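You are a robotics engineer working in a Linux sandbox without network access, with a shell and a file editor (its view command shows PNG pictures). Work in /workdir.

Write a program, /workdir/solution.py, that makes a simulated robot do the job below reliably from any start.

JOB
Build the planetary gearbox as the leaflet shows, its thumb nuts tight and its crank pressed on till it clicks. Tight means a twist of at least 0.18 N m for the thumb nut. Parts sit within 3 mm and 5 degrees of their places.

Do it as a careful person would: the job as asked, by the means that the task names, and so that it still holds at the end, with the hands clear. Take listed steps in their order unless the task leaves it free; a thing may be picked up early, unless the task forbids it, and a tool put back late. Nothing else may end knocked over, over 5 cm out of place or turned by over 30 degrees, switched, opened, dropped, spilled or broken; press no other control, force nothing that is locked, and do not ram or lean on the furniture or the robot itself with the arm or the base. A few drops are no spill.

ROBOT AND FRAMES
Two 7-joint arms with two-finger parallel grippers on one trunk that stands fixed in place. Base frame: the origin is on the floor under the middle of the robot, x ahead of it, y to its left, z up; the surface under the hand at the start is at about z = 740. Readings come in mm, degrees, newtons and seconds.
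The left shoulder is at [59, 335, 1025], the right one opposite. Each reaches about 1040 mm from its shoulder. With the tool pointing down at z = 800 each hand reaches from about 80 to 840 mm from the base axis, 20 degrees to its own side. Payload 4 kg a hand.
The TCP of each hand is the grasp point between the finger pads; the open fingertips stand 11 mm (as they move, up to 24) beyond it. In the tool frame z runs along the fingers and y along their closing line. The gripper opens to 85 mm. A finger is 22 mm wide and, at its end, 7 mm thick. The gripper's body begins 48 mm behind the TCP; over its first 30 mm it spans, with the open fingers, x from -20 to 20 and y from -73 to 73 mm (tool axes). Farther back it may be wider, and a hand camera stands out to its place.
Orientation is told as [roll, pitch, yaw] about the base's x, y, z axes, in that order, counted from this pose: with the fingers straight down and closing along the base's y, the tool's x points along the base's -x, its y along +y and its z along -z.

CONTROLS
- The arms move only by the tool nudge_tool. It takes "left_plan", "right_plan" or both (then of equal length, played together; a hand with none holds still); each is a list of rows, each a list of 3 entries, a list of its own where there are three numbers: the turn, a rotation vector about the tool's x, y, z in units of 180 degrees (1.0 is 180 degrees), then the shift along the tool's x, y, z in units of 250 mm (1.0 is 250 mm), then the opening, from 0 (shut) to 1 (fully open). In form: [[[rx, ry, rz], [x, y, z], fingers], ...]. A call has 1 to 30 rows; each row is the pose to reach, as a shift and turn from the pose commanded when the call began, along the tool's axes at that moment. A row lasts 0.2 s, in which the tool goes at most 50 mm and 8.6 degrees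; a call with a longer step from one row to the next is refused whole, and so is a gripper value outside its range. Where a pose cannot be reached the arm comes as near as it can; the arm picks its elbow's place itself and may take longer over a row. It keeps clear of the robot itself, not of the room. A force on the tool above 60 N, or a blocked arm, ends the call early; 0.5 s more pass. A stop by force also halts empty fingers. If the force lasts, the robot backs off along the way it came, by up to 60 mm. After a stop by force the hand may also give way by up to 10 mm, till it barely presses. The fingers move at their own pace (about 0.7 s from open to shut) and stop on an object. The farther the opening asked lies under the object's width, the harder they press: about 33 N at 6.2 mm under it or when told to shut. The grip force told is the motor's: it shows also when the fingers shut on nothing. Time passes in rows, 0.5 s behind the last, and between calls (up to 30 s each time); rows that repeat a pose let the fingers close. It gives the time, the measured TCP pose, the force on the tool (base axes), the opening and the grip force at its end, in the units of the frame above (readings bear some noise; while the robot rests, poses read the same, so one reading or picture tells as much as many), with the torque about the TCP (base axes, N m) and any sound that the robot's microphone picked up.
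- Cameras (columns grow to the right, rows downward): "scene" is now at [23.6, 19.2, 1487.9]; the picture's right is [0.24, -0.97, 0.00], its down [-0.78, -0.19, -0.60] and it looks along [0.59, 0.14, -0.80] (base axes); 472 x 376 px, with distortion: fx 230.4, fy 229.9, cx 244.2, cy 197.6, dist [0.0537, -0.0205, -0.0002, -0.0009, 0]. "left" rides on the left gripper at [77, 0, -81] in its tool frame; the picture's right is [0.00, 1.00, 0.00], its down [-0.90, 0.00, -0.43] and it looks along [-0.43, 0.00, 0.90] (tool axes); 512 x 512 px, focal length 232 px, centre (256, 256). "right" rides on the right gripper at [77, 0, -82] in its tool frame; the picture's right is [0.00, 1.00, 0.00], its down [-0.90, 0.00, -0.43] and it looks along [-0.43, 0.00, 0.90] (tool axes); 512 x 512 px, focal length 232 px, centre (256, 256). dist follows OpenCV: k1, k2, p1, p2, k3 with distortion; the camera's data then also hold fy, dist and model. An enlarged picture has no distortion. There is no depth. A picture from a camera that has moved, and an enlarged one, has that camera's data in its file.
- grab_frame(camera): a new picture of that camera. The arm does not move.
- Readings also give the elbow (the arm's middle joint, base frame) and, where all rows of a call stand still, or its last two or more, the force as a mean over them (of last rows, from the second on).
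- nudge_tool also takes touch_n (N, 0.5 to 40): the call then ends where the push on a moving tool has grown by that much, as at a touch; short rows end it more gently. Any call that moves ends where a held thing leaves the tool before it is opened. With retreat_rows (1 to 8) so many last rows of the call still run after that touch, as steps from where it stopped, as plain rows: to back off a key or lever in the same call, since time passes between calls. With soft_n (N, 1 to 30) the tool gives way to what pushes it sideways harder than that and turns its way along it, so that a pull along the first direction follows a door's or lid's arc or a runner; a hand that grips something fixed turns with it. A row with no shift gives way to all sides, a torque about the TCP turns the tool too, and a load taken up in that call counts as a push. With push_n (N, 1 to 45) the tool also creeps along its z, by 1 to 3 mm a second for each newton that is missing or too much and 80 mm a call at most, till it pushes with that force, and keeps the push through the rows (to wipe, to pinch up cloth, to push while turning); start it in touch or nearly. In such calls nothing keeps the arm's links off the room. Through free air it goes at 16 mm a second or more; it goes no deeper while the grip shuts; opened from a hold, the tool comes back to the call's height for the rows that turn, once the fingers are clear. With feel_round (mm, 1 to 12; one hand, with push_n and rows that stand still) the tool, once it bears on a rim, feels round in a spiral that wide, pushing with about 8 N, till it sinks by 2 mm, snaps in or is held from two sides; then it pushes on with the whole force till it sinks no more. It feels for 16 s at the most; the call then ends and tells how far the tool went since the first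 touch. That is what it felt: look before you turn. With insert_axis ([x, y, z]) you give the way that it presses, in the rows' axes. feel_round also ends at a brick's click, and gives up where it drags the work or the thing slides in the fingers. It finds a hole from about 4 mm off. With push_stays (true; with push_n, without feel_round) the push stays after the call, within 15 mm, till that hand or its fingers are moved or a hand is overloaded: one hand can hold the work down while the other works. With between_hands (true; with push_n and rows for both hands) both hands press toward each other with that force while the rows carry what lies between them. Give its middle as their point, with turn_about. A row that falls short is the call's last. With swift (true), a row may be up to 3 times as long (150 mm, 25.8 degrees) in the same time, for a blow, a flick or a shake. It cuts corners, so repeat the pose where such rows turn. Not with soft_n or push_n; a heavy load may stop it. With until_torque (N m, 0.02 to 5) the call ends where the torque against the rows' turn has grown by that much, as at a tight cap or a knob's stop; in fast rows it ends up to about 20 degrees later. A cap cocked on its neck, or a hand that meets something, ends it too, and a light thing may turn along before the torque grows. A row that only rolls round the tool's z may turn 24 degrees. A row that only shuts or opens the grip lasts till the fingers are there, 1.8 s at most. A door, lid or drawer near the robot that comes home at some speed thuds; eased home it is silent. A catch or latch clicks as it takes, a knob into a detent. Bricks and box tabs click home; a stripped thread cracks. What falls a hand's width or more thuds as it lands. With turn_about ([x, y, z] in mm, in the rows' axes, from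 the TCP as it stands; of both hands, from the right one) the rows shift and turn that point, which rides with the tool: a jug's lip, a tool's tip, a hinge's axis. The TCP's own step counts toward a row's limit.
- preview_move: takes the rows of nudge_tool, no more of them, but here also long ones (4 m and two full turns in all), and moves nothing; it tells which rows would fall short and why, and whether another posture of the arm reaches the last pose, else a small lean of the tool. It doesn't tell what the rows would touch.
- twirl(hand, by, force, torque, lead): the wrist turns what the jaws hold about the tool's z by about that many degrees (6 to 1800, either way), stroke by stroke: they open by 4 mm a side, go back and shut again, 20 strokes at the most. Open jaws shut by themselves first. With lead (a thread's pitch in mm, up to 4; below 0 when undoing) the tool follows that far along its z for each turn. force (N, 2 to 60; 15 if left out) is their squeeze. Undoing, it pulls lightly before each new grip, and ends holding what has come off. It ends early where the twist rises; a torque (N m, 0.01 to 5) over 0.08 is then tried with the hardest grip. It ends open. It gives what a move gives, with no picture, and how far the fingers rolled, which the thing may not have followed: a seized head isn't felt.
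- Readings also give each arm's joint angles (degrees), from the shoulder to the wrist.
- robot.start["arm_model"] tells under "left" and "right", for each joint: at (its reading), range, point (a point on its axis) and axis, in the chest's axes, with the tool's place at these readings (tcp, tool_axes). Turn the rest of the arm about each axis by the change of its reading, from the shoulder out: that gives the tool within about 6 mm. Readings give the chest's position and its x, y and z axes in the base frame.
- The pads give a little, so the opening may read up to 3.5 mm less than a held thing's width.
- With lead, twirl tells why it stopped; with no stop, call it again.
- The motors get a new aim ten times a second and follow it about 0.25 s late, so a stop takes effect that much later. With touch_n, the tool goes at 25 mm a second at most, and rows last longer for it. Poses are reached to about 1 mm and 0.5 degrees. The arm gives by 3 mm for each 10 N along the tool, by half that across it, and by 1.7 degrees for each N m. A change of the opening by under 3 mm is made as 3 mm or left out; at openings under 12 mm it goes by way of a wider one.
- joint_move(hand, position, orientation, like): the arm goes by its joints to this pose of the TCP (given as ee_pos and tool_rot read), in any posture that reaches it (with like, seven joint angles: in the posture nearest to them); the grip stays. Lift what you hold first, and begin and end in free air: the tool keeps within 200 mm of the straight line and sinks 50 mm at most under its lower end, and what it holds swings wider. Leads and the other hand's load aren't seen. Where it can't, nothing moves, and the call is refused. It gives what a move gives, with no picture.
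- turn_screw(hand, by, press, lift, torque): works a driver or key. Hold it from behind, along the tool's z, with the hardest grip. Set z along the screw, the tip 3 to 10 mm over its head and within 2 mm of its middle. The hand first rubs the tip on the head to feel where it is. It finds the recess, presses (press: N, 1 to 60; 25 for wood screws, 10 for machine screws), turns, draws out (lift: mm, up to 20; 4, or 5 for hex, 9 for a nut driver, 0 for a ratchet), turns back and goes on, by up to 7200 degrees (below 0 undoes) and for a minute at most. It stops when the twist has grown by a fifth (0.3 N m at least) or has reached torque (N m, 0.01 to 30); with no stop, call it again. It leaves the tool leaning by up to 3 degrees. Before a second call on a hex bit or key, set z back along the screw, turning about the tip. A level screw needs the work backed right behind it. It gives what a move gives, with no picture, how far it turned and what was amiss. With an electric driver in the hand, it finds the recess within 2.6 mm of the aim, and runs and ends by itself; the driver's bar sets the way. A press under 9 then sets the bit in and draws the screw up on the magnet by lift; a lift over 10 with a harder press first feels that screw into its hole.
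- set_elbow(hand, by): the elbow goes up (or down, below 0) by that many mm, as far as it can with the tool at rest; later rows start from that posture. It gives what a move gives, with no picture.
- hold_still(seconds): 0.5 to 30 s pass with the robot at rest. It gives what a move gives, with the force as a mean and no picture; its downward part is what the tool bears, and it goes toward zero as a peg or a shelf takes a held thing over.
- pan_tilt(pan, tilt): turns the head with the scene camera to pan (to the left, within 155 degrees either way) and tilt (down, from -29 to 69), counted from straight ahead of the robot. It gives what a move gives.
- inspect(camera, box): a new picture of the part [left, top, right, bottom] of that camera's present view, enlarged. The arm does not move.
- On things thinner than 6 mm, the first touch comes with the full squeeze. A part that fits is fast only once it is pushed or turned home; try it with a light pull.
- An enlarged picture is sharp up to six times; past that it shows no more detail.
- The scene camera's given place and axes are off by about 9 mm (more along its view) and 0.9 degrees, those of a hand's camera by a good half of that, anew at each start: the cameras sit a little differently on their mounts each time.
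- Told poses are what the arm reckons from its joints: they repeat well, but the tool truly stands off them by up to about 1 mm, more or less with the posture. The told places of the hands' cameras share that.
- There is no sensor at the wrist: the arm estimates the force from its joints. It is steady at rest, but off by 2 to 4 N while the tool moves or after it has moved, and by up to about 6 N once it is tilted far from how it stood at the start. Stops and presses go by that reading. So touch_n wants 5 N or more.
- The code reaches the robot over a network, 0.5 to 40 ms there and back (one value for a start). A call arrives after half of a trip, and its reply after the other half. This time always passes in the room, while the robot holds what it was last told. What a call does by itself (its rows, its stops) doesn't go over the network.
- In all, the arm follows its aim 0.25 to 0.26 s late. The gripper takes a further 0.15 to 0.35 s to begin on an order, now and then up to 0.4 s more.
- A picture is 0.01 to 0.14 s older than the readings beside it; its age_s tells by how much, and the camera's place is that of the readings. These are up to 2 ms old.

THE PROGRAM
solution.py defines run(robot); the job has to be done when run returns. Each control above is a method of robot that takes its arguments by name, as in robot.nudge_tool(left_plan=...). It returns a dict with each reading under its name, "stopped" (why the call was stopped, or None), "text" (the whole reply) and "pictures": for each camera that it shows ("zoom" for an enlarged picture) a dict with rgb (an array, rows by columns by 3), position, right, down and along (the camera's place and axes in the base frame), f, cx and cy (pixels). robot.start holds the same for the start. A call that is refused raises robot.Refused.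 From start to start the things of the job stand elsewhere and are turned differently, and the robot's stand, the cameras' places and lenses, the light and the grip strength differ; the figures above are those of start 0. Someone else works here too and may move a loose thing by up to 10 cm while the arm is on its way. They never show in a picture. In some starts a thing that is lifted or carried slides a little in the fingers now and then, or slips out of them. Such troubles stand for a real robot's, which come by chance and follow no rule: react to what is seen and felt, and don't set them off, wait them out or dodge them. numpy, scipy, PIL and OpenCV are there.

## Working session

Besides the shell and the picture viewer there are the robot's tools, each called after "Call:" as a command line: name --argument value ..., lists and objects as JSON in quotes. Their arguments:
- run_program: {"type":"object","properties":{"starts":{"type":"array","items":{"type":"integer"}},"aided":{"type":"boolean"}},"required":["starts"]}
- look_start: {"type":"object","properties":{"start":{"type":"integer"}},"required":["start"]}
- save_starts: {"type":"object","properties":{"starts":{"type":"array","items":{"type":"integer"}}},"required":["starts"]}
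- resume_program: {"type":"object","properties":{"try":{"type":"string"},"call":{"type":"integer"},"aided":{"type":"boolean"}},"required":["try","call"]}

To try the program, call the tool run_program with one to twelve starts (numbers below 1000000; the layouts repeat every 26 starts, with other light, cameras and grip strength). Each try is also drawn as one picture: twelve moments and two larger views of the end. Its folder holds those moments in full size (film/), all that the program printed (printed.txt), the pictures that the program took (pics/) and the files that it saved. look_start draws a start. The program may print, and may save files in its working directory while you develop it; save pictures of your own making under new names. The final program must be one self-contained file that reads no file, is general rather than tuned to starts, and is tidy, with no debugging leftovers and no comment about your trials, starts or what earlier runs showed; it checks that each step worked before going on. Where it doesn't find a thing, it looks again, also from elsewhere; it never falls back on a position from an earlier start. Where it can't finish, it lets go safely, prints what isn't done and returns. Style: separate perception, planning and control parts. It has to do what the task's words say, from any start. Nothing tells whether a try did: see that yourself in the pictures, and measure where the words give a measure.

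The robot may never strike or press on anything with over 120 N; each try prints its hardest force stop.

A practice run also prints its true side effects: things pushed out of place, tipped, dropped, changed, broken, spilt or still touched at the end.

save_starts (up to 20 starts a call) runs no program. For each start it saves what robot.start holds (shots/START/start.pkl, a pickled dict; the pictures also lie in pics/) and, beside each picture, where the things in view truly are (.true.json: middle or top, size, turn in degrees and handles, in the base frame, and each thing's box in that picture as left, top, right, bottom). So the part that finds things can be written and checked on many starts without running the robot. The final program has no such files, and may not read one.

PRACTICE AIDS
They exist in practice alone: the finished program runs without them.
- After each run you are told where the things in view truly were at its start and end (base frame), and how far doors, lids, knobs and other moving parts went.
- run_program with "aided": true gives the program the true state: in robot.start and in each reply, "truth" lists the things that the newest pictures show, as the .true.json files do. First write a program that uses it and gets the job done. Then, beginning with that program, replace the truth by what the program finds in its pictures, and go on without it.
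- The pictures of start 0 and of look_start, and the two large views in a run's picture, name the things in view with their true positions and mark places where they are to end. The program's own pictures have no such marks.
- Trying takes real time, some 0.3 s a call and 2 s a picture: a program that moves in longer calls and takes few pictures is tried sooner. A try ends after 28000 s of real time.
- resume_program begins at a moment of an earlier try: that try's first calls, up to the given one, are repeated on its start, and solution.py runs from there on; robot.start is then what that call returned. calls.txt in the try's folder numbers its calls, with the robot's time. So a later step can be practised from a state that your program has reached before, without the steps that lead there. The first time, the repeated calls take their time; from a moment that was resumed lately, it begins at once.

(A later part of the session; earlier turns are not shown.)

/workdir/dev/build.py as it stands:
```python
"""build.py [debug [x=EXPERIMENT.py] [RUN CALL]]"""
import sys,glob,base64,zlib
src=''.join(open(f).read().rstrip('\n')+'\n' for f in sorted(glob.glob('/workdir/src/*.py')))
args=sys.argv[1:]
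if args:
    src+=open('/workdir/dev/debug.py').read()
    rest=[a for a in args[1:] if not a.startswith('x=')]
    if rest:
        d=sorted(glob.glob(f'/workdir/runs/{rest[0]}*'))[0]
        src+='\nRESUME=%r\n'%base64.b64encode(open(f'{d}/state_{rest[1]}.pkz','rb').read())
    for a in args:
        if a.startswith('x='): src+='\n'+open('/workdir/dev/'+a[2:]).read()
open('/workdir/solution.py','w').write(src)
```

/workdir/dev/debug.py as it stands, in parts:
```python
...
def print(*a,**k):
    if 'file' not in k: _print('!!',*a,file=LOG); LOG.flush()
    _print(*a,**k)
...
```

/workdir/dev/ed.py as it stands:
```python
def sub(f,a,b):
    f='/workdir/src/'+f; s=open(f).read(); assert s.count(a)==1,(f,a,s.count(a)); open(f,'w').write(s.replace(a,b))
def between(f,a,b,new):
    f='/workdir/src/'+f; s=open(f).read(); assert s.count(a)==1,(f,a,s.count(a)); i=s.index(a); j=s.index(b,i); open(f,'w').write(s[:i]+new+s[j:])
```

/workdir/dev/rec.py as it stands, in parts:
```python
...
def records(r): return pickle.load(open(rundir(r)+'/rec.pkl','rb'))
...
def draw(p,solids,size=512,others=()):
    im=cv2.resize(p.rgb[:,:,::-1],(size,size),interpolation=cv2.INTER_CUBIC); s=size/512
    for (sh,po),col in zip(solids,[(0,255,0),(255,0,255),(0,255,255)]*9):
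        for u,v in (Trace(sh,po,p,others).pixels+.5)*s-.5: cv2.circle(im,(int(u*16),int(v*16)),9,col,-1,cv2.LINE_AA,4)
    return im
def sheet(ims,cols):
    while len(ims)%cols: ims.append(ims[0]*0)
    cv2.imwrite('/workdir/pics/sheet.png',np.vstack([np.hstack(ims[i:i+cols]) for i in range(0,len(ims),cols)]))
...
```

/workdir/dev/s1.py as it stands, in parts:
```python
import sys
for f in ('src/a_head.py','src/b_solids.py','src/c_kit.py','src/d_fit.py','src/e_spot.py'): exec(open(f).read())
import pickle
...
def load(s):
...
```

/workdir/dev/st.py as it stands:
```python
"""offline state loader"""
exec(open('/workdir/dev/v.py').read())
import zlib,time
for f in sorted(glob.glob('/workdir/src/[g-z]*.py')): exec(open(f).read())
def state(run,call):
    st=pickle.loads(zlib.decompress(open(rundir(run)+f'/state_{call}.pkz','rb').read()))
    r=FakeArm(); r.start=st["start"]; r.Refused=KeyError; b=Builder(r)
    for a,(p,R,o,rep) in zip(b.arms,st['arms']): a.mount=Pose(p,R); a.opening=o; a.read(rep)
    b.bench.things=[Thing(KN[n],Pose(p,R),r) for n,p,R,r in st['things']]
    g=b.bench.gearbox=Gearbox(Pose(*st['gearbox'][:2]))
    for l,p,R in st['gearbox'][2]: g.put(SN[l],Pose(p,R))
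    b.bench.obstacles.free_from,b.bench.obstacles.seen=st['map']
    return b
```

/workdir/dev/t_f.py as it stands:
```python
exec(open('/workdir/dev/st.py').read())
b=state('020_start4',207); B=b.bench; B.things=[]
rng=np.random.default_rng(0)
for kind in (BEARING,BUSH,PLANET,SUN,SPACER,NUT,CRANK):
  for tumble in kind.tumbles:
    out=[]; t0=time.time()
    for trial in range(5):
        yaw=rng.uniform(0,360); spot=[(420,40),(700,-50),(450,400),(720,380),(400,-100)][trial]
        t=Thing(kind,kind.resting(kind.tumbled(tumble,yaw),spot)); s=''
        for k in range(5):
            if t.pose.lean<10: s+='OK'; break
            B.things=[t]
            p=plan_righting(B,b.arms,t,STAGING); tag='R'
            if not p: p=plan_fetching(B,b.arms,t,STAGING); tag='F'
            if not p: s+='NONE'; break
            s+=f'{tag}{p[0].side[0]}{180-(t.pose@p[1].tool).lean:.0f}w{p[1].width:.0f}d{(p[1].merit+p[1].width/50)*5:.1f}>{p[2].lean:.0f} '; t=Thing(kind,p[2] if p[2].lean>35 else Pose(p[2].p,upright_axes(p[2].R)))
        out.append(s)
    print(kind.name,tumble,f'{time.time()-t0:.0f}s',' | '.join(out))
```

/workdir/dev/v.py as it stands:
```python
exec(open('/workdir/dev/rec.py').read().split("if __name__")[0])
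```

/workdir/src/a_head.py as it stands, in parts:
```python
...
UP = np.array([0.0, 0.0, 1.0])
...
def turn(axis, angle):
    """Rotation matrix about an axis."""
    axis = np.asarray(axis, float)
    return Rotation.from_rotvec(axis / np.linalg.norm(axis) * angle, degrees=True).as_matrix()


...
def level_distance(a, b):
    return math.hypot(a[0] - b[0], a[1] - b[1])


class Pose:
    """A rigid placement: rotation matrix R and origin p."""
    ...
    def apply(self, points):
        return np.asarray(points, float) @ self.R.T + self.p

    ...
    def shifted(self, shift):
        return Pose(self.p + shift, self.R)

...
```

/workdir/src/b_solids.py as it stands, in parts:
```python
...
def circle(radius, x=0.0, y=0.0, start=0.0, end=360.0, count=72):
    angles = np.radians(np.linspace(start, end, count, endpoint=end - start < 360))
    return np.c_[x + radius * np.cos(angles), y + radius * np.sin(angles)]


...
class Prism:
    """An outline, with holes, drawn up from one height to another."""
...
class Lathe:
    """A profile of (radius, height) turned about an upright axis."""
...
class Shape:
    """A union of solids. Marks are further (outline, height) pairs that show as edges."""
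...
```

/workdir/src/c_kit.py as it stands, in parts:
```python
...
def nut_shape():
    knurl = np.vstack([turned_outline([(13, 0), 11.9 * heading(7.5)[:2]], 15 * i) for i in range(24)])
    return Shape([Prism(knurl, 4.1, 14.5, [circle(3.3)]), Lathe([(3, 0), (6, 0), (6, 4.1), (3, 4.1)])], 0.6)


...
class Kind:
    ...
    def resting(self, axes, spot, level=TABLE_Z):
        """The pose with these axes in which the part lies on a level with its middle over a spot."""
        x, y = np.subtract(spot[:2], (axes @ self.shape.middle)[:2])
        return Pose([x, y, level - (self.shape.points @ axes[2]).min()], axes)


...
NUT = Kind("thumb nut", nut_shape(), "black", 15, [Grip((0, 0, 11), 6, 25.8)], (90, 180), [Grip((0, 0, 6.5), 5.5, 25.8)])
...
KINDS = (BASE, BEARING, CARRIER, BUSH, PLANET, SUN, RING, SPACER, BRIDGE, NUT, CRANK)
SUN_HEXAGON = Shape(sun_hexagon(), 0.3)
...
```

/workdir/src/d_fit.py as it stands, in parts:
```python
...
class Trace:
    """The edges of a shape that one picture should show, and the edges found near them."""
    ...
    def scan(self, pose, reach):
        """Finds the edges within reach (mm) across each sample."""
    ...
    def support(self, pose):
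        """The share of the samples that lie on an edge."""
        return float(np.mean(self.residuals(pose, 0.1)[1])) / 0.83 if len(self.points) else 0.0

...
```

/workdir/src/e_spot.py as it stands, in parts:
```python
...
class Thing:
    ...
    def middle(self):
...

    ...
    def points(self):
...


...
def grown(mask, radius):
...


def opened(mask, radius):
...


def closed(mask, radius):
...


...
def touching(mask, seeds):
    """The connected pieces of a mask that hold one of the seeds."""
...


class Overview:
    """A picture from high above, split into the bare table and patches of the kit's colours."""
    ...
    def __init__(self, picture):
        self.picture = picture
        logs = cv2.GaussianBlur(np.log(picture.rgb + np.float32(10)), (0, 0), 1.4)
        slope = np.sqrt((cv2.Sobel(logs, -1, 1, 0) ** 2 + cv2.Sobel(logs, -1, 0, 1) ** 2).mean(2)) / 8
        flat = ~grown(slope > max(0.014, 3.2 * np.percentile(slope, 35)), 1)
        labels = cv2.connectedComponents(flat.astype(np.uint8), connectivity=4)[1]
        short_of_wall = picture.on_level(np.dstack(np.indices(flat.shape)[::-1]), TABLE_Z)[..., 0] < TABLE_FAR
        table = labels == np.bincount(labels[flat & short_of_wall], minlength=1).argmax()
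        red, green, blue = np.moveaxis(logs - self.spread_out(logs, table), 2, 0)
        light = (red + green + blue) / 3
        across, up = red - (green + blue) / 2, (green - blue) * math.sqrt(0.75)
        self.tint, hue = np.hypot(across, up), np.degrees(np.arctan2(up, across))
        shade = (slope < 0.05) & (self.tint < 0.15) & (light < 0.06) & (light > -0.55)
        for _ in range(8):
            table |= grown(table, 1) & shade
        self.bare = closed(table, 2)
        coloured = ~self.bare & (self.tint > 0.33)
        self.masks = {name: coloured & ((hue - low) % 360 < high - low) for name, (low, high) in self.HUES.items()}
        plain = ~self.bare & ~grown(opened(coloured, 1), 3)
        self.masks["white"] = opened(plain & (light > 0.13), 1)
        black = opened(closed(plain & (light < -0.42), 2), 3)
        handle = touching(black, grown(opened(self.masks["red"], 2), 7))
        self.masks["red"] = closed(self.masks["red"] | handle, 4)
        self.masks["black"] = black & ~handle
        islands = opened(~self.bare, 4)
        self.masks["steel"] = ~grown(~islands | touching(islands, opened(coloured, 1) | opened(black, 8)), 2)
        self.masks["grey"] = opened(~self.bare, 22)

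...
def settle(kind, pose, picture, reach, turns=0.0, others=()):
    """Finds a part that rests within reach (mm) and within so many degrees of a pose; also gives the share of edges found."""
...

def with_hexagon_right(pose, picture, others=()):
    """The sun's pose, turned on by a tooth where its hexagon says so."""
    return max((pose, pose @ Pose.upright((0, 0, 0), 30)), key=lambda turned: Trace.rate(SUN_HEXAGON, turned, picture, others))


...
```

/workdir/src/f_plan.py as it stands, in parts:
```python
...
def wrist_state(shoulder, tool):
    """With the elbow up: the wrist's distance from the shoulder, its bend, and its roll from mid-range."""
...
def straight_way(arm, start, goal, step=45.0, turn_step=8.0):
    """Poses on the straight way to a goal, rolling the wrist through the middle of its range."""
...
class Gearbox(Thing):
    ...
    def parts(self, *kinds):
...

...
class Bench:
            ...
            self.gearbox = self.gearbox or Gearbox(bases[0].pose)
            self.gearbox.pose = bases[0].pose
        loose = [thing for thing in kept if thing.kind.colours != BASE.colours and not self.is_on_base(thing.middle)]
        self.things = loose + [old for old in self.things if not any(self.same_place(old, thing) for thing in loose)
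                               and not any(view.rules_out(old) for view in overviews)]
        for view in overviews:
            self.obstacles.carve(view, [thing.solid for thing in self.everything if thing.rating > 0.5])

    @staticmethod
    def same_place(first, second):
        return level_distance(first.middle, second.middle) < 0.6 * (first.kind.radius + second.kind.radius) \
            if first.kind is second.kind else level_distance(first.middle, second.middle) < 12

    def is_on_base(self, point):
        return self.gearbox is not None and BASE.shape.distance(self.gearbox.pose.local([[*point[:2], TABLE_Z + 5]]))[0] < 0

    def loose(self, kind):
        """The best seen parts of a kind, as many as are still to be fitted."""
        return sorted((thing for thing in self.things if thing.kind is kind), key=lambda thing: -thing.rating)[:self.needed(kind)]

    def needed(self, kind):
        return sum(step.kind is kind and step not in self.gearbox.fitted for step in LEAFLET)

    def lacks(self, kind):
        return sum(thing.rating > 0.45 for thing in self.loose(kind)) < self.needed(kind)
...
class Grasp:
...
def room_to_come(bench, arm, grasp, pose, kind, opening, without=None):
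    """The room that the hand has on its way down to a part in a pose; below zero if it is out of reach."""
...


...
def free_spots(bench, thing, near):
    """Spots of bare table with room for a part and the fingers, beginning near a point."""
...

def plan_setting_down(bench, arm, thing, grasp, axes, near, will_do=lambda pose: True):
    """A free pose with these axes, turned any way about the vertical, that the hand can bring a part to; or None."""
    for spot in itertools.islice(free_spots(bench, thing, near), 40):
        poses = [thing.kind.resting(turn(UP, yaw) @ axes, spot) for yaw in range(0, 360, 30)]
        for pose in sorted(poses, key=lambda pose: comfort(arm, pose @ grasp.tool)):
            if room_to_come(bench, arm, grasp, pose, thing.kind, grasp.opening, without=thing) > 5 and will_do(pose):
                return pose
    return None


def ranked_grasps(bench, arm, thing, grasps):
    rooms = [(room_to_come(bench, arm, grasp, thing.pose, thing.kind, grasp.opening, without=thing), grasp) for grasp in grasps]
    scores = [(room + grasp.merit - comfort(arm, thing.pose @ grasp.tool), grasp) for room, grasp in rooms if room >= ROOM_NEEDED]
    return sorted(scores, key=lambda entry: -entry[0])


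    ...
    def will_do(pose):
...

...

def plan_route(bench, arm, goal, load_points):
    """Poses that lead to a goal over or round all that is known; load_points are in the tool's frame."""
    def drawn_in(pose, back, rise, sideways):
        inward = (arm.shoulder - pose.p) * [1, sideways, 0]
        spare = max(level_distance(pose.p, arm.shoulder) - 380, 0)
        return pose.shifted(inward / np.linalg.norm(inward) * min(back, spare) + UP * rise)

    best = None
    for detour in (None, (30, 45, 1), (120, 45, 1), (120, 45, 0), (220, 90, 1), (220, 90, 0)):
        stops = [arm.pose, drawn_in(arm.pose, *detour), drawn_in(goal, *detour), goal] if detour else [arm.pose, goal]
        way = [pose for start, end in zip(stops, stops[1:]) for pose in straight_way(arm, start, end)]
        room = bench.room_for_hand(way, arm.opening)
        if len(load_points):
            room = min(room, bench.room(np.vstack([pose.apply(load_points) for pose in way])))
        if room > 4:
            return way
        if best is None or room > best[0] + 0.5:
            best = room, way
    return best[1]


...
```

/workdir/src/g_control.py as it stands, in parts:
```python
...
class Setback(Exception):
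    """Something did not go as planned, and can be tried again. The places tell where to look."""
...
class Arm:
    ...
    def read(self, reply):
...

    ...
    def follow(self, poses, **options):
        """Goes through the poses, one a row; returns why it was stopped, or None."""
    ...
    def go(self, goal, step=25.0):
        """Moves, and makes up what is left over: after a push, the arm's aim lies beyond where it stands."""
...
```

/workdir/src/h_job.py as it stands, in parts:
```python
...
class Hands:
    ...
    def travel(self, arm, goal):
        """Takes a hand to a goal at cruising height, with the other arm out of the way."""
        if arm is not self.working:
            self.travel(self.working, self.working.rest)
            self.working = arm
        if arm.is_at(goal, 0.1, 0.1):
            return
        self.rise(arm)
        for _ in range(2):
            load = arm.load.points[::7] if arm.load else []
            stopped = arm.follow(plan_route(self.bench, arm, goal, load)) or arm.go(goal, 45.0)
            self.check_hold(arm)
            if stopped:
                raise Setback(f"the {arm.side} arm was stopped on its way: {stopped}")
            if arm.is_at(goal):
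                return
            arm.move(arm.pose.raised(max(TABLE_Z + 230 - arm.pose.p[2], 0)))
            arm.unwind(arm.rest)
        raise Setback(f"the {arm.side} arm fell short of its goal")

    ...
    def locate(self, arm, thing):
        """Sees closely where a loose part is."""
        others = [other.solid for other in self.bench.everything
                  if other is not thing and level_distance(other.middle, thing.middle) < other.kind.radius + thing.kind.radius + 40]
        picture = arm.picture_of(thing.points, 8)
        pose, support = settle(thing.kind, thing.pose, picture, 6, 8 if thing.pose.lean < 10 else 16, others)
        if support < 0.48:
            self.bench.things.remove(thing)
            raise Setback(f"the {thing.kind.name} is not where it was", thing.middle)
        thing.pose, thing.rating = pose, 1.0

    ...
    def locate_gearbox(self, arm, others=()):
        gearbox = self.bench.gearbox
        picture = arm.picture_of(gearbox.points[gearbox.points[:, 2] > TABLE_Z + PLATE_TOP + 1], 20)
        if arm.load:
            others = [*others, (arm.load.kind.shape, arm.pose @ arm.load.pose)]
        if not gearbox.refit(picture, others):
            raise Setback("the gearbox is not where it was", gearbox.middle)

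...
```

```bash
cd /workdir && grep -v "bench:\|fingers 0\|miss \[" runs/023_start4/log.txt | sed 's/truth \[.*//; s/ \[(.*//' | cut -c1-200 | grep -v "^   fit\|^   held\|stop touch"
```

```text
  take right bearing [649.66 -64.16 740.  ] yaw 0.0 lean 0.0 tilt 0 wrist [649.  62.  -2.]
!! DROP bearing v 90 tilt 0 at [ 420. -100.] found (array([ 410., -100.,  744.]), 0, 0.68) 
  take right planet gear [ 637.49 -142.1   740.  ] yaw -7.4 lean 0.0 tilt 0 wrist [610.  56.  -3.]
     > nudge_tool {} {'stopped': None, 'clock': 323.5, 'heard': 'thud'} [279.7, 590.7, 1024.2] [0.2, 0.5, 0.6] [-0.11, 0.08, -0.05] 85.1
!! DROP planet gear v 90 tilt 0 at [ 620. -140.] found (array([ 618., -142.,  751.]), 0, 0.84) 
  take right sun gear [828.35 -91.3  740.  ] yaw 18.2 lean 0.0 tilt 24 wrist [674.  43. -11.]
     > nudge_tool {} {'stopped': None, 'clock': 351.5, 'heard': 'thud'} [279.7, 590.7, 1024.2] [1.1, 0.7, 1.5] [-0.01, 0.03, 0.1] 85.1
!! DROP sun gear v 90 tilt 0 at [560.  20.] found (array([524.,  -6., 752.]), 108, 0.64) 
  take left sun gear [542.24   7.98 759.87] yaw -79.4 lean 108.0 tilt 40 wrist [548.  54. -50.]
  set down [447.83  74.93 742.52] yaw 130.6 lean 13.0 wrist [582.  81. 151.]
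     stop stopped in row 5 (left hand): touch [442.6  63.3 762.3] [0.4, 1.1, 3.0] w 34.5 {}
     fingers 46 -> 46.7 at [442.6  63.3 762.3] force [0.1, 0.9, 2.5]
!!   now (array([444.,  70., 764.]), 0, 0.71)
  take left thumb nut [413.56 173.65 740.  ] yaw 7.0 lean 0.0 tilt 0 wrist [390.  25.  -7.]
!! DROP thumb nut v 90 tilt 0 at [580. 540.] found (array([580., 543., 747.]), 0, 0.86) 
  take left spacer [440.06   7.07 740.  ] yaw 0.0 lean 0.0 tilt 0 wrist [501.  39.   3.]
!! DROP spacer v 90 tilt 0 at [420. 540.] found (array([414., 550., 746.]), 0, 0.77) 
  take right bush [579.09  93.88 740.  ] yaw 0.0 lean 0.0 tilt 0 wrist [672.  67.  43.]
!! DROP bush v 90 tilt 0 at [420. -20.] found (array([451., -17., 748.]), 98, 0.74) 
  take right bush [439.97 -16.35 749.08] yaw 84.0 lean 98.0 tilt 40 wrist [670.  95. -27.]
     stop stopped in row 4 (right hand): the held thing left the tool [467.  -18.8 852.4] [-1.3, 2.2, -0.1] w 0.0 {}
!!   setback the bush slipped out of the fingers
!!   now (array([461., -12., 748.]), 98, 0.69)
  take left bush [471.81 -13.46 749.08] yaw -100.5 lean 98.0 tilt 40 wrist [358.  34. -13.]
  set down [370. -40. 740.] yaw -70.5 lean 0.0 wrist [ 646.   95. -148.]
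!!   setback the left arm refused: it found no way there; nothing moved
  set down [365.99  49.74 748.73] yaw 30.7 lean 76.1 wrist [510.  56.  -2.]
     stop stopped in row 5 (left hand): touch [370.7  31.  774.4] [2.8, 1.2, 1.2] w 12.0 {}
     fingers 24 -> 23.9 at [370.4  31.8 774.5] force [2.6, -0.5, -0.2]
!!   now (array([372.,  39., 748.]), 98, 0.74)
  take left bush [367.54  48.85 749.08] yaw 22.0 lean 98.0 tilt 40 wrist [627.  90. -13.]
  set down [370. -40. 740.] yaw -68.0 lean 0.0 wrist [ 640.   93. -149.]
     stop stopped in row 6 (left hand): touch [390.8 -32.5 764.1] [1.1, -0.5, 2.9] w 12.0 {}
     fingers 24 -> 23.9 at [390.8 -32.4 764.1] force [1.4, -0.1, 2.4]
!!   now (array([370., -41., 751.]), 0, 0.56)
  take left bearing [ 410.04 -100.21  740.  ] yaw 0.0 lean 0.0 tilt 0 wrist [557.  47.  -2.]
     > nudge_tool {} {'stopped': None, 'clock': 662.6, 'heard': 'thud'} [579.5, 300.5, 848.6] [-1.2, 0.0, -2.3] [0.06, -0.19, 0.02] 42.3
!! DROP bearing v 225 tilt 0 at [420. 280.] found (array([424., 273., 744.]), 0, 0.71) 
  take right planet gear [ 617.63 -142.37  740.  ] yaw -1.2 lean 0.0 tilt 0 wrist [591.  53.   3.]
!! SETBACK the right arm fell short of its goal
  set down [370.  40. 740.] yaw 17.4 lean 0.0 wrist [486.  38. -10.]
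     stop stopped in row 5 (right hand): touch [369.6  39.3 777.6] [-2.1, 0.4, 1.3] w 20.7 {}
     fingers 33 -> 32.9 at [369.6  39.4 777.6] force [-2.0, 0.5, 0.7]
  take left sun gear [443.32  69.38 740.  ] yaw 5.6 lean 0.0 tilt 0 wrist [470.  38.   2.]
!! DROP sun gear v 225 tilt 0 at [480.  40.] found (array([467., 225., 752.]), 108, 0.63) 
  take left sun gear [475.02 247.18 759.87] yaw -22.8 lean 108.0 tilt 47 wrist [463.  59. -23.]
  set down [454.16  43.61 742.52] yaw -52.8 lean 13.0 wrist [ 591.   77. -147.]
     stop stopped in row 6 (left hand): touch [462.3  51.  763.4] [1.1, 0.2, 1.4] w 34.0 {}
     fingers 46 -> 45.5 at [462.4  51.1 763.4] force [1.0, 0.2, 0.7]
!!   now (array([456.,  46., 764.]), 0, 0.71)
  take left thumb nut [ 509.14 -153.31  740.  ] yaw -6.6 lean 0.0 tilt 0 wrist [662.  64.   3.]
     > nudge_tool {} {'stopped': None, 'clock': 833.8, 'heard': 'thud'} [368.2, 287.6, 856.3] [0.9, -0.5, 1.8] [0.06, 0.1, -0.03] 39.6
!! DROP thumb nut v 225 tilt 0 at [420. 140.] found (array([489., 275., 753.]), 90, 0.55) 
  take left thumb nut [492.3  280.81 753.  ] yaw -31.5 lean 90.0 tilt 38 wrist [396.  42. -25.]
  set down [450. -80. 740.] yaw -61.5 lean 0.0 wrist [ 684.   95. -136.]
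     stop stopped in row 6 (left hand): touch [463.3 -73.7 763. ] [0.5, -1.5, 0.0] w 26.0 {}
     fingers 38 -> 37.5 at [463.3 -73.6 763. ] force [0.5, -1.5, -0.6]
!!   now (array([793.,  22., 747.]), 0, 0.69)
  take left spacer [413.83 549.87 740.  ] yaw 0.0 lean 0.0 tilt 0 wrist [420.  29.   6.]
!! DROP spacer v 225 tilt 0 at [420. 540.] found (array([380., 530., 748.]), 90, 0.7) 
  take left spacer [374.13 527.58 747.5 ] yaw 115.6 lean 90.0 tilt 45 wrist [611.  91.  -3.]
  set down [530.  40. 740.] yaw 145.6 lean 0.0 wrist [592.  70. 138.]
     stop stopped in row 5 (left hand): touch [519.1  25.1 764.7] [1.2, -0.1, 3.6] w 14.7 {}
     fingers 27 -> 26.5 at [519.1  25.2 764.6] force [1.3, 0.1, 3.1]
!!   now (array([530.,  41., 746.]), 0, 0.86)
  take left bush [369.23 -41.09 740.  ] yaw 0.0 lean 0.0 tilt 0 wrist [486.  38.  -2.]
!! DROP bush v 225 tilt 0 at [420. 540.] found (array([403., 550., 751.]), 0, 0.68) 
  take left bearing [423.6  272.62 740.  ] yaw 0.0 lean 0.0 tilt 0 wrist [372.  23.   1.]
!! DROP bearing v 90 tilt 40 at [420. 280.] found (array([448., 180., 744.]), 0, 0.67) 
  take left planet gear [368.77  38.99 740.  ] yaw -11.5 lean 0.0 tilt 0 wrist [429.  31.  -6.]
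!! SETBACK the left arm refused: row 1 steps farther than a row can; nothing moved
  set down [370.  40. 740.] yaw -1.0 lean 0.0 wrist [429.  31.   5.]
     stop stopped in row 6 (left hand): touch [370.7  39.7 777.1] [0.6, -1.6, 2.7] w 20.7 {}
     fingers 33 -> 32.4 at [370.8  39.7 777.1] force [0.6, -1.6, 2.1]
  take right sun gear [455.85  45.86 740.  ] yaw 7.4 lean 0.0 tilt 0 wrist [551.  48.   1.]
!! DROP sun gear v 90 tilt 40 at [ 620. -140.] found (array([ 618., -133.,  764.]), 0, 0.7) 
  take left thumb nut [580.22 542.82 740.  ] yaw 1.9 lean 0.0 tilt 0 wrist [565.  48.   2.]
!! DROP thumb nut v 90 tilt 40 at [580. 540.] found (array([572., 541., 747.]), 0, 0.84) 
  take left spacer [508.68 -41.99 740.  ] yaw 0.0 lean 0.0 tilt 0 wrist [585.  51.   2.]
!! SETBACK the left arm refused: row 1 steps farther than a row can; nothing moved
  set down [450.  40. 740.] yaw 4.0 lean 0.0 wrist [488.  38.   3.]
     stop stopped in row 6 (left hand): touch [450.9  40.1 768.1] [0.5, -2.3, 3.4] w 14.7 {}
     fingers 27 -> 26.9 at [450.9  40.1 768.1] force [0.5, -2.3, 3.0]
  take left bush [403.15 550.15 740.  ] yaw 0.0 lean 0.0 tilt 0 wrist [412.  29.   5.]
!! DROP bush v 90 tilt 40 at [420. 540.] found (array([411., 595., 751.]), 0, 0.7) 
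!! The gearbox is built.
END cpu 156
```

```bash
cd /workdir && grep -n -A9 "take left thumb nut \[492" runs/023_start4/log.txt | cut -c1-700
```

```text
117:  take left thumb nut [492.3  280.81 753.  ] yaw -31.5 lean 90.0 tilt 38 wrist [396.  42. -25.]
118-   fit #34 thumb nut [491.81 281.12 753.  ] yaw -31.1 lean 90.0 sup 0.81 d [ 0.7  -0.62  0.  ] [ 0. -0. -5.]
119-     fingers 0 -> 26.0 at [481.1 262.2 767.7] force [-0.9, -1.6, 1.8]
120-  set down [450. -80. 740.] yaw -61.5 lean 0.0 wrist [ 684.   95. -136.]
121-   held #35 thumb nut sup 0.82 d [-0.11  0.94 -0.01] [-0.   0.   0.8]
122-     stop stopped in row 6 (left hand): touch [463.3 -73.7 763. ] [0.5, -1.5, 0.0] w 26.0 {}
123-     fingers 38 -> 37.5 at [463.3 -73.6 763. ] force [0.5, -1.5, -0.6]
124-  bench: bearing 424,273 l0 r0.65; bridge 694,410 l0 r0.91; bush 369,-41 l0 r0.67; bush 452,-79 l0 r0.44; bush 781,224 l0 r0.70; bush 943,-85 l0 r0.63; crank 769,-89 l90 r0.78; gearbox 583,195 l0 r1.00; planet gear 702,25 l0 r0.75; planet gear 369,39 l0 r0.74; planet gear 749,156 l0 r0.82; ring gear 496,404 l0 r0.74; spacer 508,-42 l0 r0.72; spacer 620,-18 l0 r0.65; spacer 414,550 l0 r0.77; spacer 514,-279 l0 r0.43; spacer 564,-262 l90 r0.42; sun gear 456,45 l0 r0.66; thumb nut 580,543 l0 r0.68; thumb nut 793,22 l0 r0.69
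125-!!   now (array([793.,  22., 747.]), 0, 0.69) [('brass bush', [370.0, -40.0, 751.0], 0), ('spacer', [509.0, -42.0, 746.0], 0)]
126-  take left spacer [413.83 549.87 740.  ] yaw 0.0 lean 0.0 tilt 0 wrist [420.  29.   6.]
```

```bash
cd /workdir && python3 dev/rec.py 023_start4 34-36 3 500
```

```text
(no output)
```

View /workdir/pics/sheet.png

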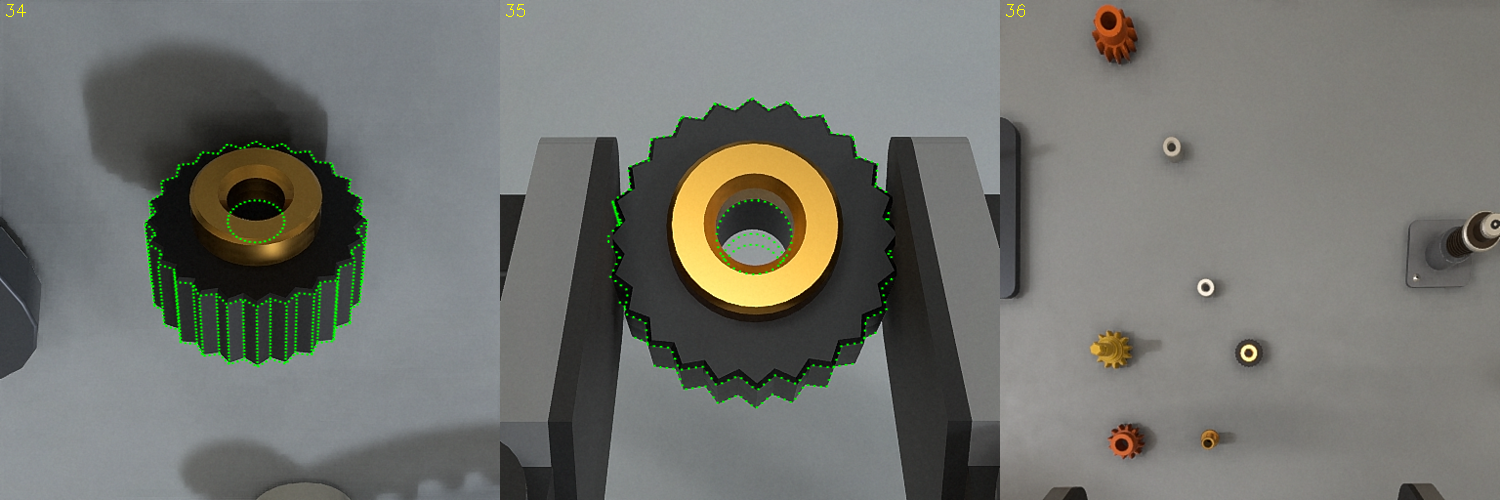

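```bash
cd /workdir && cp src/e_spot.py /tmp/e_spot_old.py && cat > /tmp/e6.py <<'E'
exec(open('/workdir/dev/ed.py').read())
sub('e_spot.py','''        black = opened(closed(plain & (light < -0.42), 2), 3)
''','''        dark = plain & (light < -0.42)
        collars = touching(self.masks["yellow"], grown(opened(dark, 1), 5))
        black = opened(closed(dark | grown(collars, 3) & ~self.bare, 2), 3)
''')
sub('e_spot.py','''def with_hexagon_right(''','''def turned_over(kind, pose, picture, others):
    """The part's pose if it is seen to lie end for end from the given one; else None."""
    axes = pose.R @ turn((1, 0, 0), 180)
    if 180 not in kind.tumbles or round(Pose(R=axes).lean) not in (0, *kind.tumbles):
        return None
    other, _ = settle(kind, kind.resting(axes, pose.apply(kind.shape.middle)), picture, 6, 16, others)
    return other if Trace.evidence(kind.shape, other, picture, others) > max(Trace.evidence(kind.shape, pose, picture, others), 0) else None


def with_hexagon_right(''')
sub('d_fit.py','''    @staticmethod
    def rate(shape, pose, picture, others=()):
        trace = Trace(shape, pose, picture, others)
        if len(trace.points) <= 10:
            return 0.0
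        trace.scan(pose, 0.6)
        return trace.support(pose)
''','''    @staticmethod
    def evidence(shape, pose, picture, others=()):
        """How much a picture speaks for a pose: edges that are found count for it, and missing ones against it."""
        trace = Trace(shape, pose, picture, others)
        if len(trace.points) <= 10:
            return 0.0
        trace.scan(pose, 0.6)
        return len(trace.points) * (trace.support(pose) - 0.45)
''')
sub('e_spot.py','key=lambda turned: Trace.rate(SUN_HEXAGON','key=lambda turned: Trace.evidence(SUN_HEXAGON')
sub('h_job.py','''        if support < 0.48:
            self.bench.things.remove(thing)''','''        other_way = turned_over(thing.kind, pose, picture, others)
        if other_way:
            thing.pose = other_way
            raise Setback(f"the {thing.kind.name} lies the other way round")
        if support < 0.48:
            self.bench.things.remove(thing)''')
between('f_plan.py','def plan_setting_down(','def ranked_grasps','''def plan_setting_down(bench, arm, thing, grasp, axes, near, will_do=lambda pose: True):
    """A free pose with these axes, turned any way about the vertical, that the hand can bring a part to; or None."""
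    def cost(pose):
        _, bend, roll = wrist_state(arm.shoulder, pose @ grasp.tool)
        return level_distance(pose.p, near) / 200 + (roll / 130) ** 4 + (bend / 90) ** 4

    spots = list(itertools.islice(free_spots(bench, thing, near), 60))
    turned = [thing.kind.resting(turn(UP, yaw) @ axes, (0, 0)) for yaw in range(0, 360, 30)]
    for pose in sorted((pose.shifted([*spot, 0]) for spot in spots for pose in turned), key=cost):
        if room_to_come(bench, arm, grasp, pose, thing.kind, grasp.opening, without=thing) > 5 and will_do(pose):
            return pose
    return None


''')
sub('f_plan.py','''for start, end in zip(stops, stops[1:]) for pose in straight_way(arm, start, end)]''','''for start, end in zip(stops, stops[1:]) for pose in straight_way(arm, start, end, step)]''')
sub('f_plan.py','''def plan_route(bench, arm, goal, load_points):
    """Poses that lead to a goal over or round all that is known; load_points are in the tool's frame."""''','''def plan_route(bench, arm, goal):
    """Poses that lead to a goal over or round all that is known. A loaded hand goes gently."""''')
sub('f_plan.py','''    best = None
    for detour in''','''    best, step = None, 18.0 if arm.load else 45.0
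    for detour in''')
sub('f_plan.py','''        if len(load_points):
            room = min(room, bench.room(np.vstack([pose.apply(load_points) for pose in way])))''','''        if arm.load:
            room = min(room, bench.room(np.vstack([pose.apply(arm.load.points[::7]) for pose in way])))''')
sub('h_job.py','''            load = arm.load.points[::7] if arm.load else []
            stopped = arm.follow(plan_route(self.bench, arm, goal, load)) or arm.go(goal, 45.0)
''','''            stopped = arm.follow(plan_route(self.bench, arm, goal)) or arm.go(goal)
''')
E
python3 /tmp/e6.py; grep -n "Trace.rate" src/*.py dev/debug.py; cat > dev/t_h.py <<'E'
exec(open('/workdir/dev/st.py').read())
R=records('023_start4')
o=Overview(pic(R[36])); print([(t.kind.name,t.middle.round().tolist(),round(t.pose.lean),round(t.rating,2)) for t in o.parts(KINDS)])
def test(d):
    n,p,M,s=d['fits'][0]; k=KN[n]; P=Pose(p,M); pi=pic(d)
    axes=P.R@turn((1,0,0),180); other,s2=settle(k,k.resting(axes,P.apply(k.shape.middle)),pi,6,16)
    return n,round(P.lean),round(s,2),round(s2,2),round(Trace.evidence(k.shape,P,pi)),round(Trace.evidence(k.shape,other,pi))
print(test(R[34]))
for run in ('020_start0','020_start5','020_start8','021_start4'):
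    for i,d in enumerate(records(run)):
        if d['step'] and not d['load'] and len(d['fits'])==1 and d['fits'][0][0] in ('bush','planet gear','thumb nut') and d['fits'][0][1][2]<741: print(run,i,test(d))
E
python3 dev/t_h.py
```

```text
[('planet gear', [369.0, 39.0, 751.0], 0, 0.74), ('planet gear', [702.0, 25.0, 751.0], 0, 0.75), ('bush', [369.0, -41.0, 751.0], 0, 0.67), ('bush', [452.0, -79.0, 751.0], 0, 0.44), ('sun gear', [456.0, 45.0, 764.0], 0, 0.66), ('spacer', [508.0, -42.0, 746.0], 0, 0.72), ('thumb nut', [451.0, -80.0, 747.0], 0, 0.89), ('thumb nut', [456.0, 41.0, 747.0], 0, 0.37), ('spacer', [508.0, -42.0, 746.0], 0, 0.7), ('spacer', [620.0, -18.0, 746.0], 0, 0.65)]
('thumb nut', 90, 0.81, 0.72, 225, 188)
020_start0 40 ('bush', 0, 0.61, 0.24, 99, -56)
020_start0 47 ('bush', 0, 0.62, 0.24, 100, -58)
020_start0 54 ('bush', 0, 0.63, 0.24, 104, -59)
020_start0 61 ('planet gear', 0, 0.69, 0.37, 241, -86)
020_start0 68 ('planet gear', 0, 0.74, 0.4, 304, -60)
020_start0 70 ('planet gear', 0, 0.69, 0.39, 246, -68)
020_start0 77 ('planet gear', 0, 0.74, 0.41, 291, -50)
020_start0 79 ('planet gear', 0, 0.69, 0.28, 252, -190)
020_start0 137 ('thumb nut', 0, 0.74, 0.49, 189, 32)
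020_start0 144 ('thumb nut', 0, 0.75, 0.49, 194, 35)
020_start0 151 ('thumb nut', 0, 0.81, 0.5, 229, 40)
020_start0 153 ('thumb nut', 0, 0.75, 0.51, 194, 49)
020_start5 37 ('bush', 0, 0.72, 0.26, 155, -52)
020_start5 44 ('bush', 0, 0.77, 0.33, 185, -35)
020_start5 46 ('bush', 0, 0.74, 0.28, 171, -50)
020_start5 53 ('bush', 0, 0.81, 0.34, 207, -30)
020_start5 55 ('bush', 0, 0.74, 0.27, 164, -50)
020_start5 62 ('planet gear', 0, 0.74, 0.4, 304, -64)
020_start5 69 ('planet gear', 0, 0.73, 0.41, 285, -47)
020_start5 71 ('planet gear', 0, 0.71, 0.39, 267, -67)
020_start5 78 ('planet gear', 0, 0.77, 0.44, 331, -11)
020_start5 80 ('planet gear', 0, 0.73, 0.39, 297, -69)
020_start5 140 ('thumb nut', 0, 0.86, 0.57, 114, 39)
020_start5 142 ('thumb nut', 0, 0.8, 0.54, 228, 68)
020_start5 149 ('thumb nut', 0, 0.84, 0.6, 109, 50)
020_start5 151 ('thumb nut', 0, 0.8, 0.55, 231, 74)
020_start5 158 ('thumb nut', 0, 0.8, 0.56, 223, 84)
020_start5 160 ('thumb nut', 0, 0.8, 0.54, 229, 69)
020_start8 39 ('bush', 0, 0.76, 0.27, 184, -49)
020_start8 41 ('bush', 0, 0.84, 0.32, 226, -36)
020_start8 48 ('bush', 0, 0.82, 0.39, 206, -17)
020_start8 50 ('bush', 0, 0.85, 0.31, 235, -38)
020_start8 57 ('bush', 0, 0.66, 0.4, 129, -15)
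020_start8 59 ('bush', 0, 0.83, 0.29, 227, -46)
020_start8 66 ('planet gear', 0, 0.75, 0.4, 319, -50)
020_start8 73 ('planet gear', 0, 0.75, 0.42, 317, -32)
020_start8 80 ('planet gear', 0, 0.72, 0.47, 196, 18)
020_start8 82 ('planet gear', 0, 0.76, 0.41, 315, -42)
020_start8 150 ('thumb nut', 0, 0.79, 0.52, 216, 49)
020_start8 152 ('thumb nut', 0, 0.84, 0.55, 257, 69)
020_start8 161 ('thumb nut', 0, 0.87, 0.62, 107, 51)
020_start8 163 ('thumb nut', 0, 0.85, 0.52, 254, 55)
020_start8 170 ('thumb nut', 0, 0.78, 0.51, 213, 43)
020_start8 172 ('thumb nut', 0, 0.85, 0.52, 256, 53)
021_start4 3 ('bush', 0, 0.6, 0.36, 91, -25)
021_start4 5 ('bush', 0, 0.81, 0.3, 212, -39)
021_start4 12 ('planet gear', 0, 0.72, 0.44, 226, -4)
021_start4 14 ('planet gear', 0, 0.76, 0.4, 330, -50)
021_start4 21 ('planet gear', 0, 0.69, 0.42, 190, -22)
021_start4 23 ('planet gear', 0, 0.76, 0.4, 320, -49)
021_start4 30 ('planet gear', 0, 0.74, 0.4, 302, -48)
021_start4 32 ('planet gear', 0, 0.76, 0.43, 329, -25)
021_start4 90 ('thumb nut', 0, 0.82, 0.51, 240, 38)
021_start4 97 ('thumb nut', 0, 0.83, 0.53, 243, 58)
021_start4 104 ('thumb nut', 0, 0.89, 0.57, 122, 40)
021_start4 106 ('thumb nut', 0, 0.84, 0.53, 249, 58)
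```

```bash
cd /workdir && python3 - <<'E'
exec(open('/workdir/dev/ed.py').read())
sub('c_kit.py','Lathe([(3, 0), (6, 0), (6, 4.1), (3, 4.1)])','Lathe([(2.8, 0.8), (3.6, 0), (6, 0), (6, 4.1), (2.8, 4.1)])')
E
cat > dev/t_h.py <<'E'
exec(open('/workdir/dev/st.py').read())
R=records('023_start4'); d=R[34]
n,p,M,s=d['fits'][0]; k=KN[n]; P=Pose(p,M); pi=pic(d)
axes=P.R@turn((1,0,0),180); st=k.resting(axes,P.apply(k.shape.middle)); other,s2=settle(k,st,pi,6,16)
print(s2,other.p-st.p,Trace.evidence(k.shape,P,pi),Trace.evidence(k.shape,other,pi))
ex=P@Pose([0,0,18.6],turn((1,0,0),180)); print(Trace.evidence(k.shape,ex,pi),ex.p-other.p)
sheet([draw(pi,[(k.shape,q)],600) for q in (other,ex)],2)
E
python3 dev/t_h.py
```

```text
0.6910057602479441 [-2.08 -3.46  0.  ] 225.11184460032683 178.06707700092343
182.9636910262469 [-0.04 -0.05  0.  ]
```

View /workdir/pics/sheet.png

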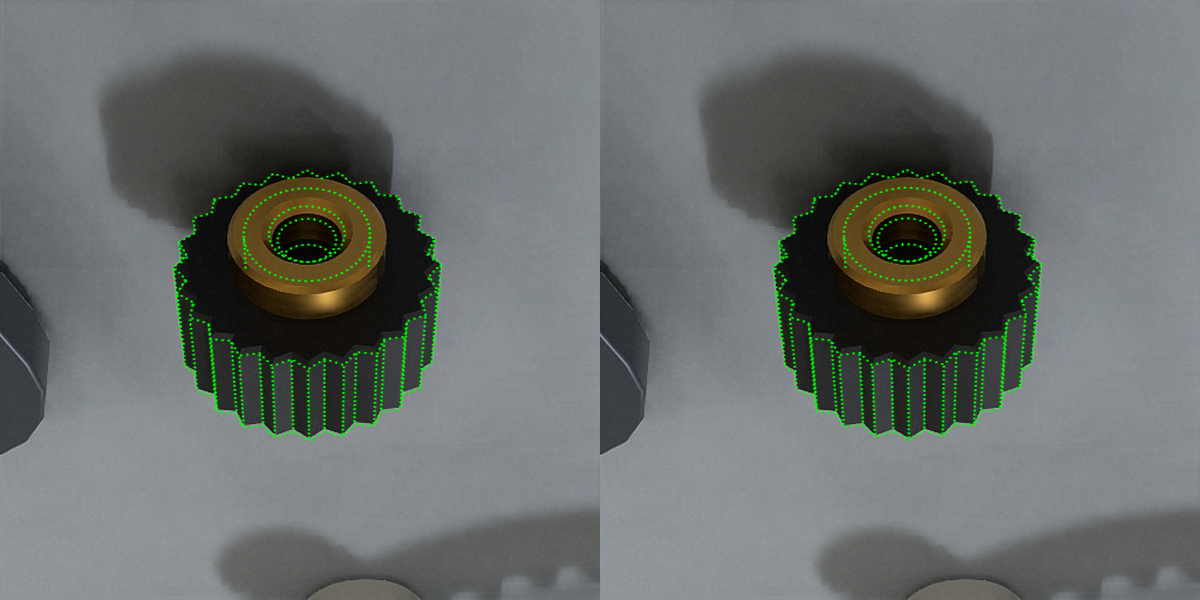

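```bash
cd /workdir && cat > dev/t_h.py <<'E'
exec(open('/workdir/dev/st.py').read())
R=records('023_start4'); data=[]
for i in (34,35):
    d=R[i]; n,p,M,s=d['fits'][-1]; data.append((Pose(p,M)@Pose([0,0,18.6],turn((1,0,0),180)),pic(d)))
def ring(r,z): return Shape([Prism(circle(1),20,21,edges=False)],0.3,[(circle(r),z)])
for z in (0,0.5,1.0,4.1):
    for lo,hi in ((2.6,4.8),(6.4,8)):
        rs=np.arange(lo,hi,0.05); sc=np.array([[Trace.evidence(ring(r,z),P,pi)/r for P,pi in data] for r in rs])
        print(z,[(round(rs[j],2),round(sc[j,c],1)) for c in (0,1) for j in [sc[:,c].argmax()]])
E
python3 dev/t_h.py
```

```text
0 [(np.float64(4.15), np.float64(0.9)), (np.float64(4.35), np.float64(10.3))]
0 [(np.float64(7.6), np.float64(9.4)), (np.float64(7.1), np.float64(10.6))]
0.5 [(np.float64(3.25), np.float64(5.7)), (np.float64(3.35), np.float64(11.2))]
0.5 [(np.float64(7.75), np.float64(2.6)), (np.float64(7.5), np.float64(9.2))]
1.0 [(np.float64(3.4), np.float64(5.4)), (np.float64(3.35), np.float64(10.3))]
1.0 [(np.float64(7.85), np.float64(-1.2)), (np.float64(7.5), np.float64(9.2))]
4.1 [(np.float64(3.6), np.float64(0.8)), (np.float64(3.4), np.float64(7.2))]
4.1 [(np.float64(7.05), np.float64(1.6)), (np.float64(7.5), np.float64(2.6))]
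```

```bash
cd /workdir && python3 - <<'E'
exec(open('/workdir/dev/ed.py').read())
sub('c_kit.py','Lathe([(2.8, 0.8), (3.6, 0), (6, 0), (6, 4.1), (2.8, 4.1)])','Lathe([(3.3, 1), (4.3, 0), (7.1, 0), (7.5, 0.5), (7.5, 4.1), (3.3, 4.1)])')
E
cat > dev/t_h.py <<'E'
exec(open('/workdir/dev/st.py').read())
R=records('023_start4'); d=R[34]
n,p,M,s=d['fits'][0]; k=KN[n]; P=Pose(p,M); pi=pic(d)
axes=P.R@turn((1,0,0),180); st=k.resting(axes,P.apply(k.shape.middle)); other,s2=settle(k,st,pi,6,16)
print(s2,other.p-st.p,Trace.evidence(k.shape,P,pi),Trace.evidence(k.shape,other,pi))
o=Overview(pic(R[36])); print([(t.kind.name,t.middle.round().tolist(),round(t.pose.lean),round(t.rating,2)) for t in o.parts([NUT])])
sheet([draw(pi,[(k.shape,q)],600) for q in (other,)],1)
E
python3 dev/t_h.py
```

```text
0.7923154578353431 [-2.31 -3.8   0.  ] 225.11184460032683 284.2459365678056
[('thumb nut', [451.0, -80.0, 747.0], 0, 0.91), ('thumb nut', [456.0, 42.0, 747.0], 0, 0.38)]
```

```bash
cd /workdir && python3 dev/build.py debug
```

```text
(no output)
```

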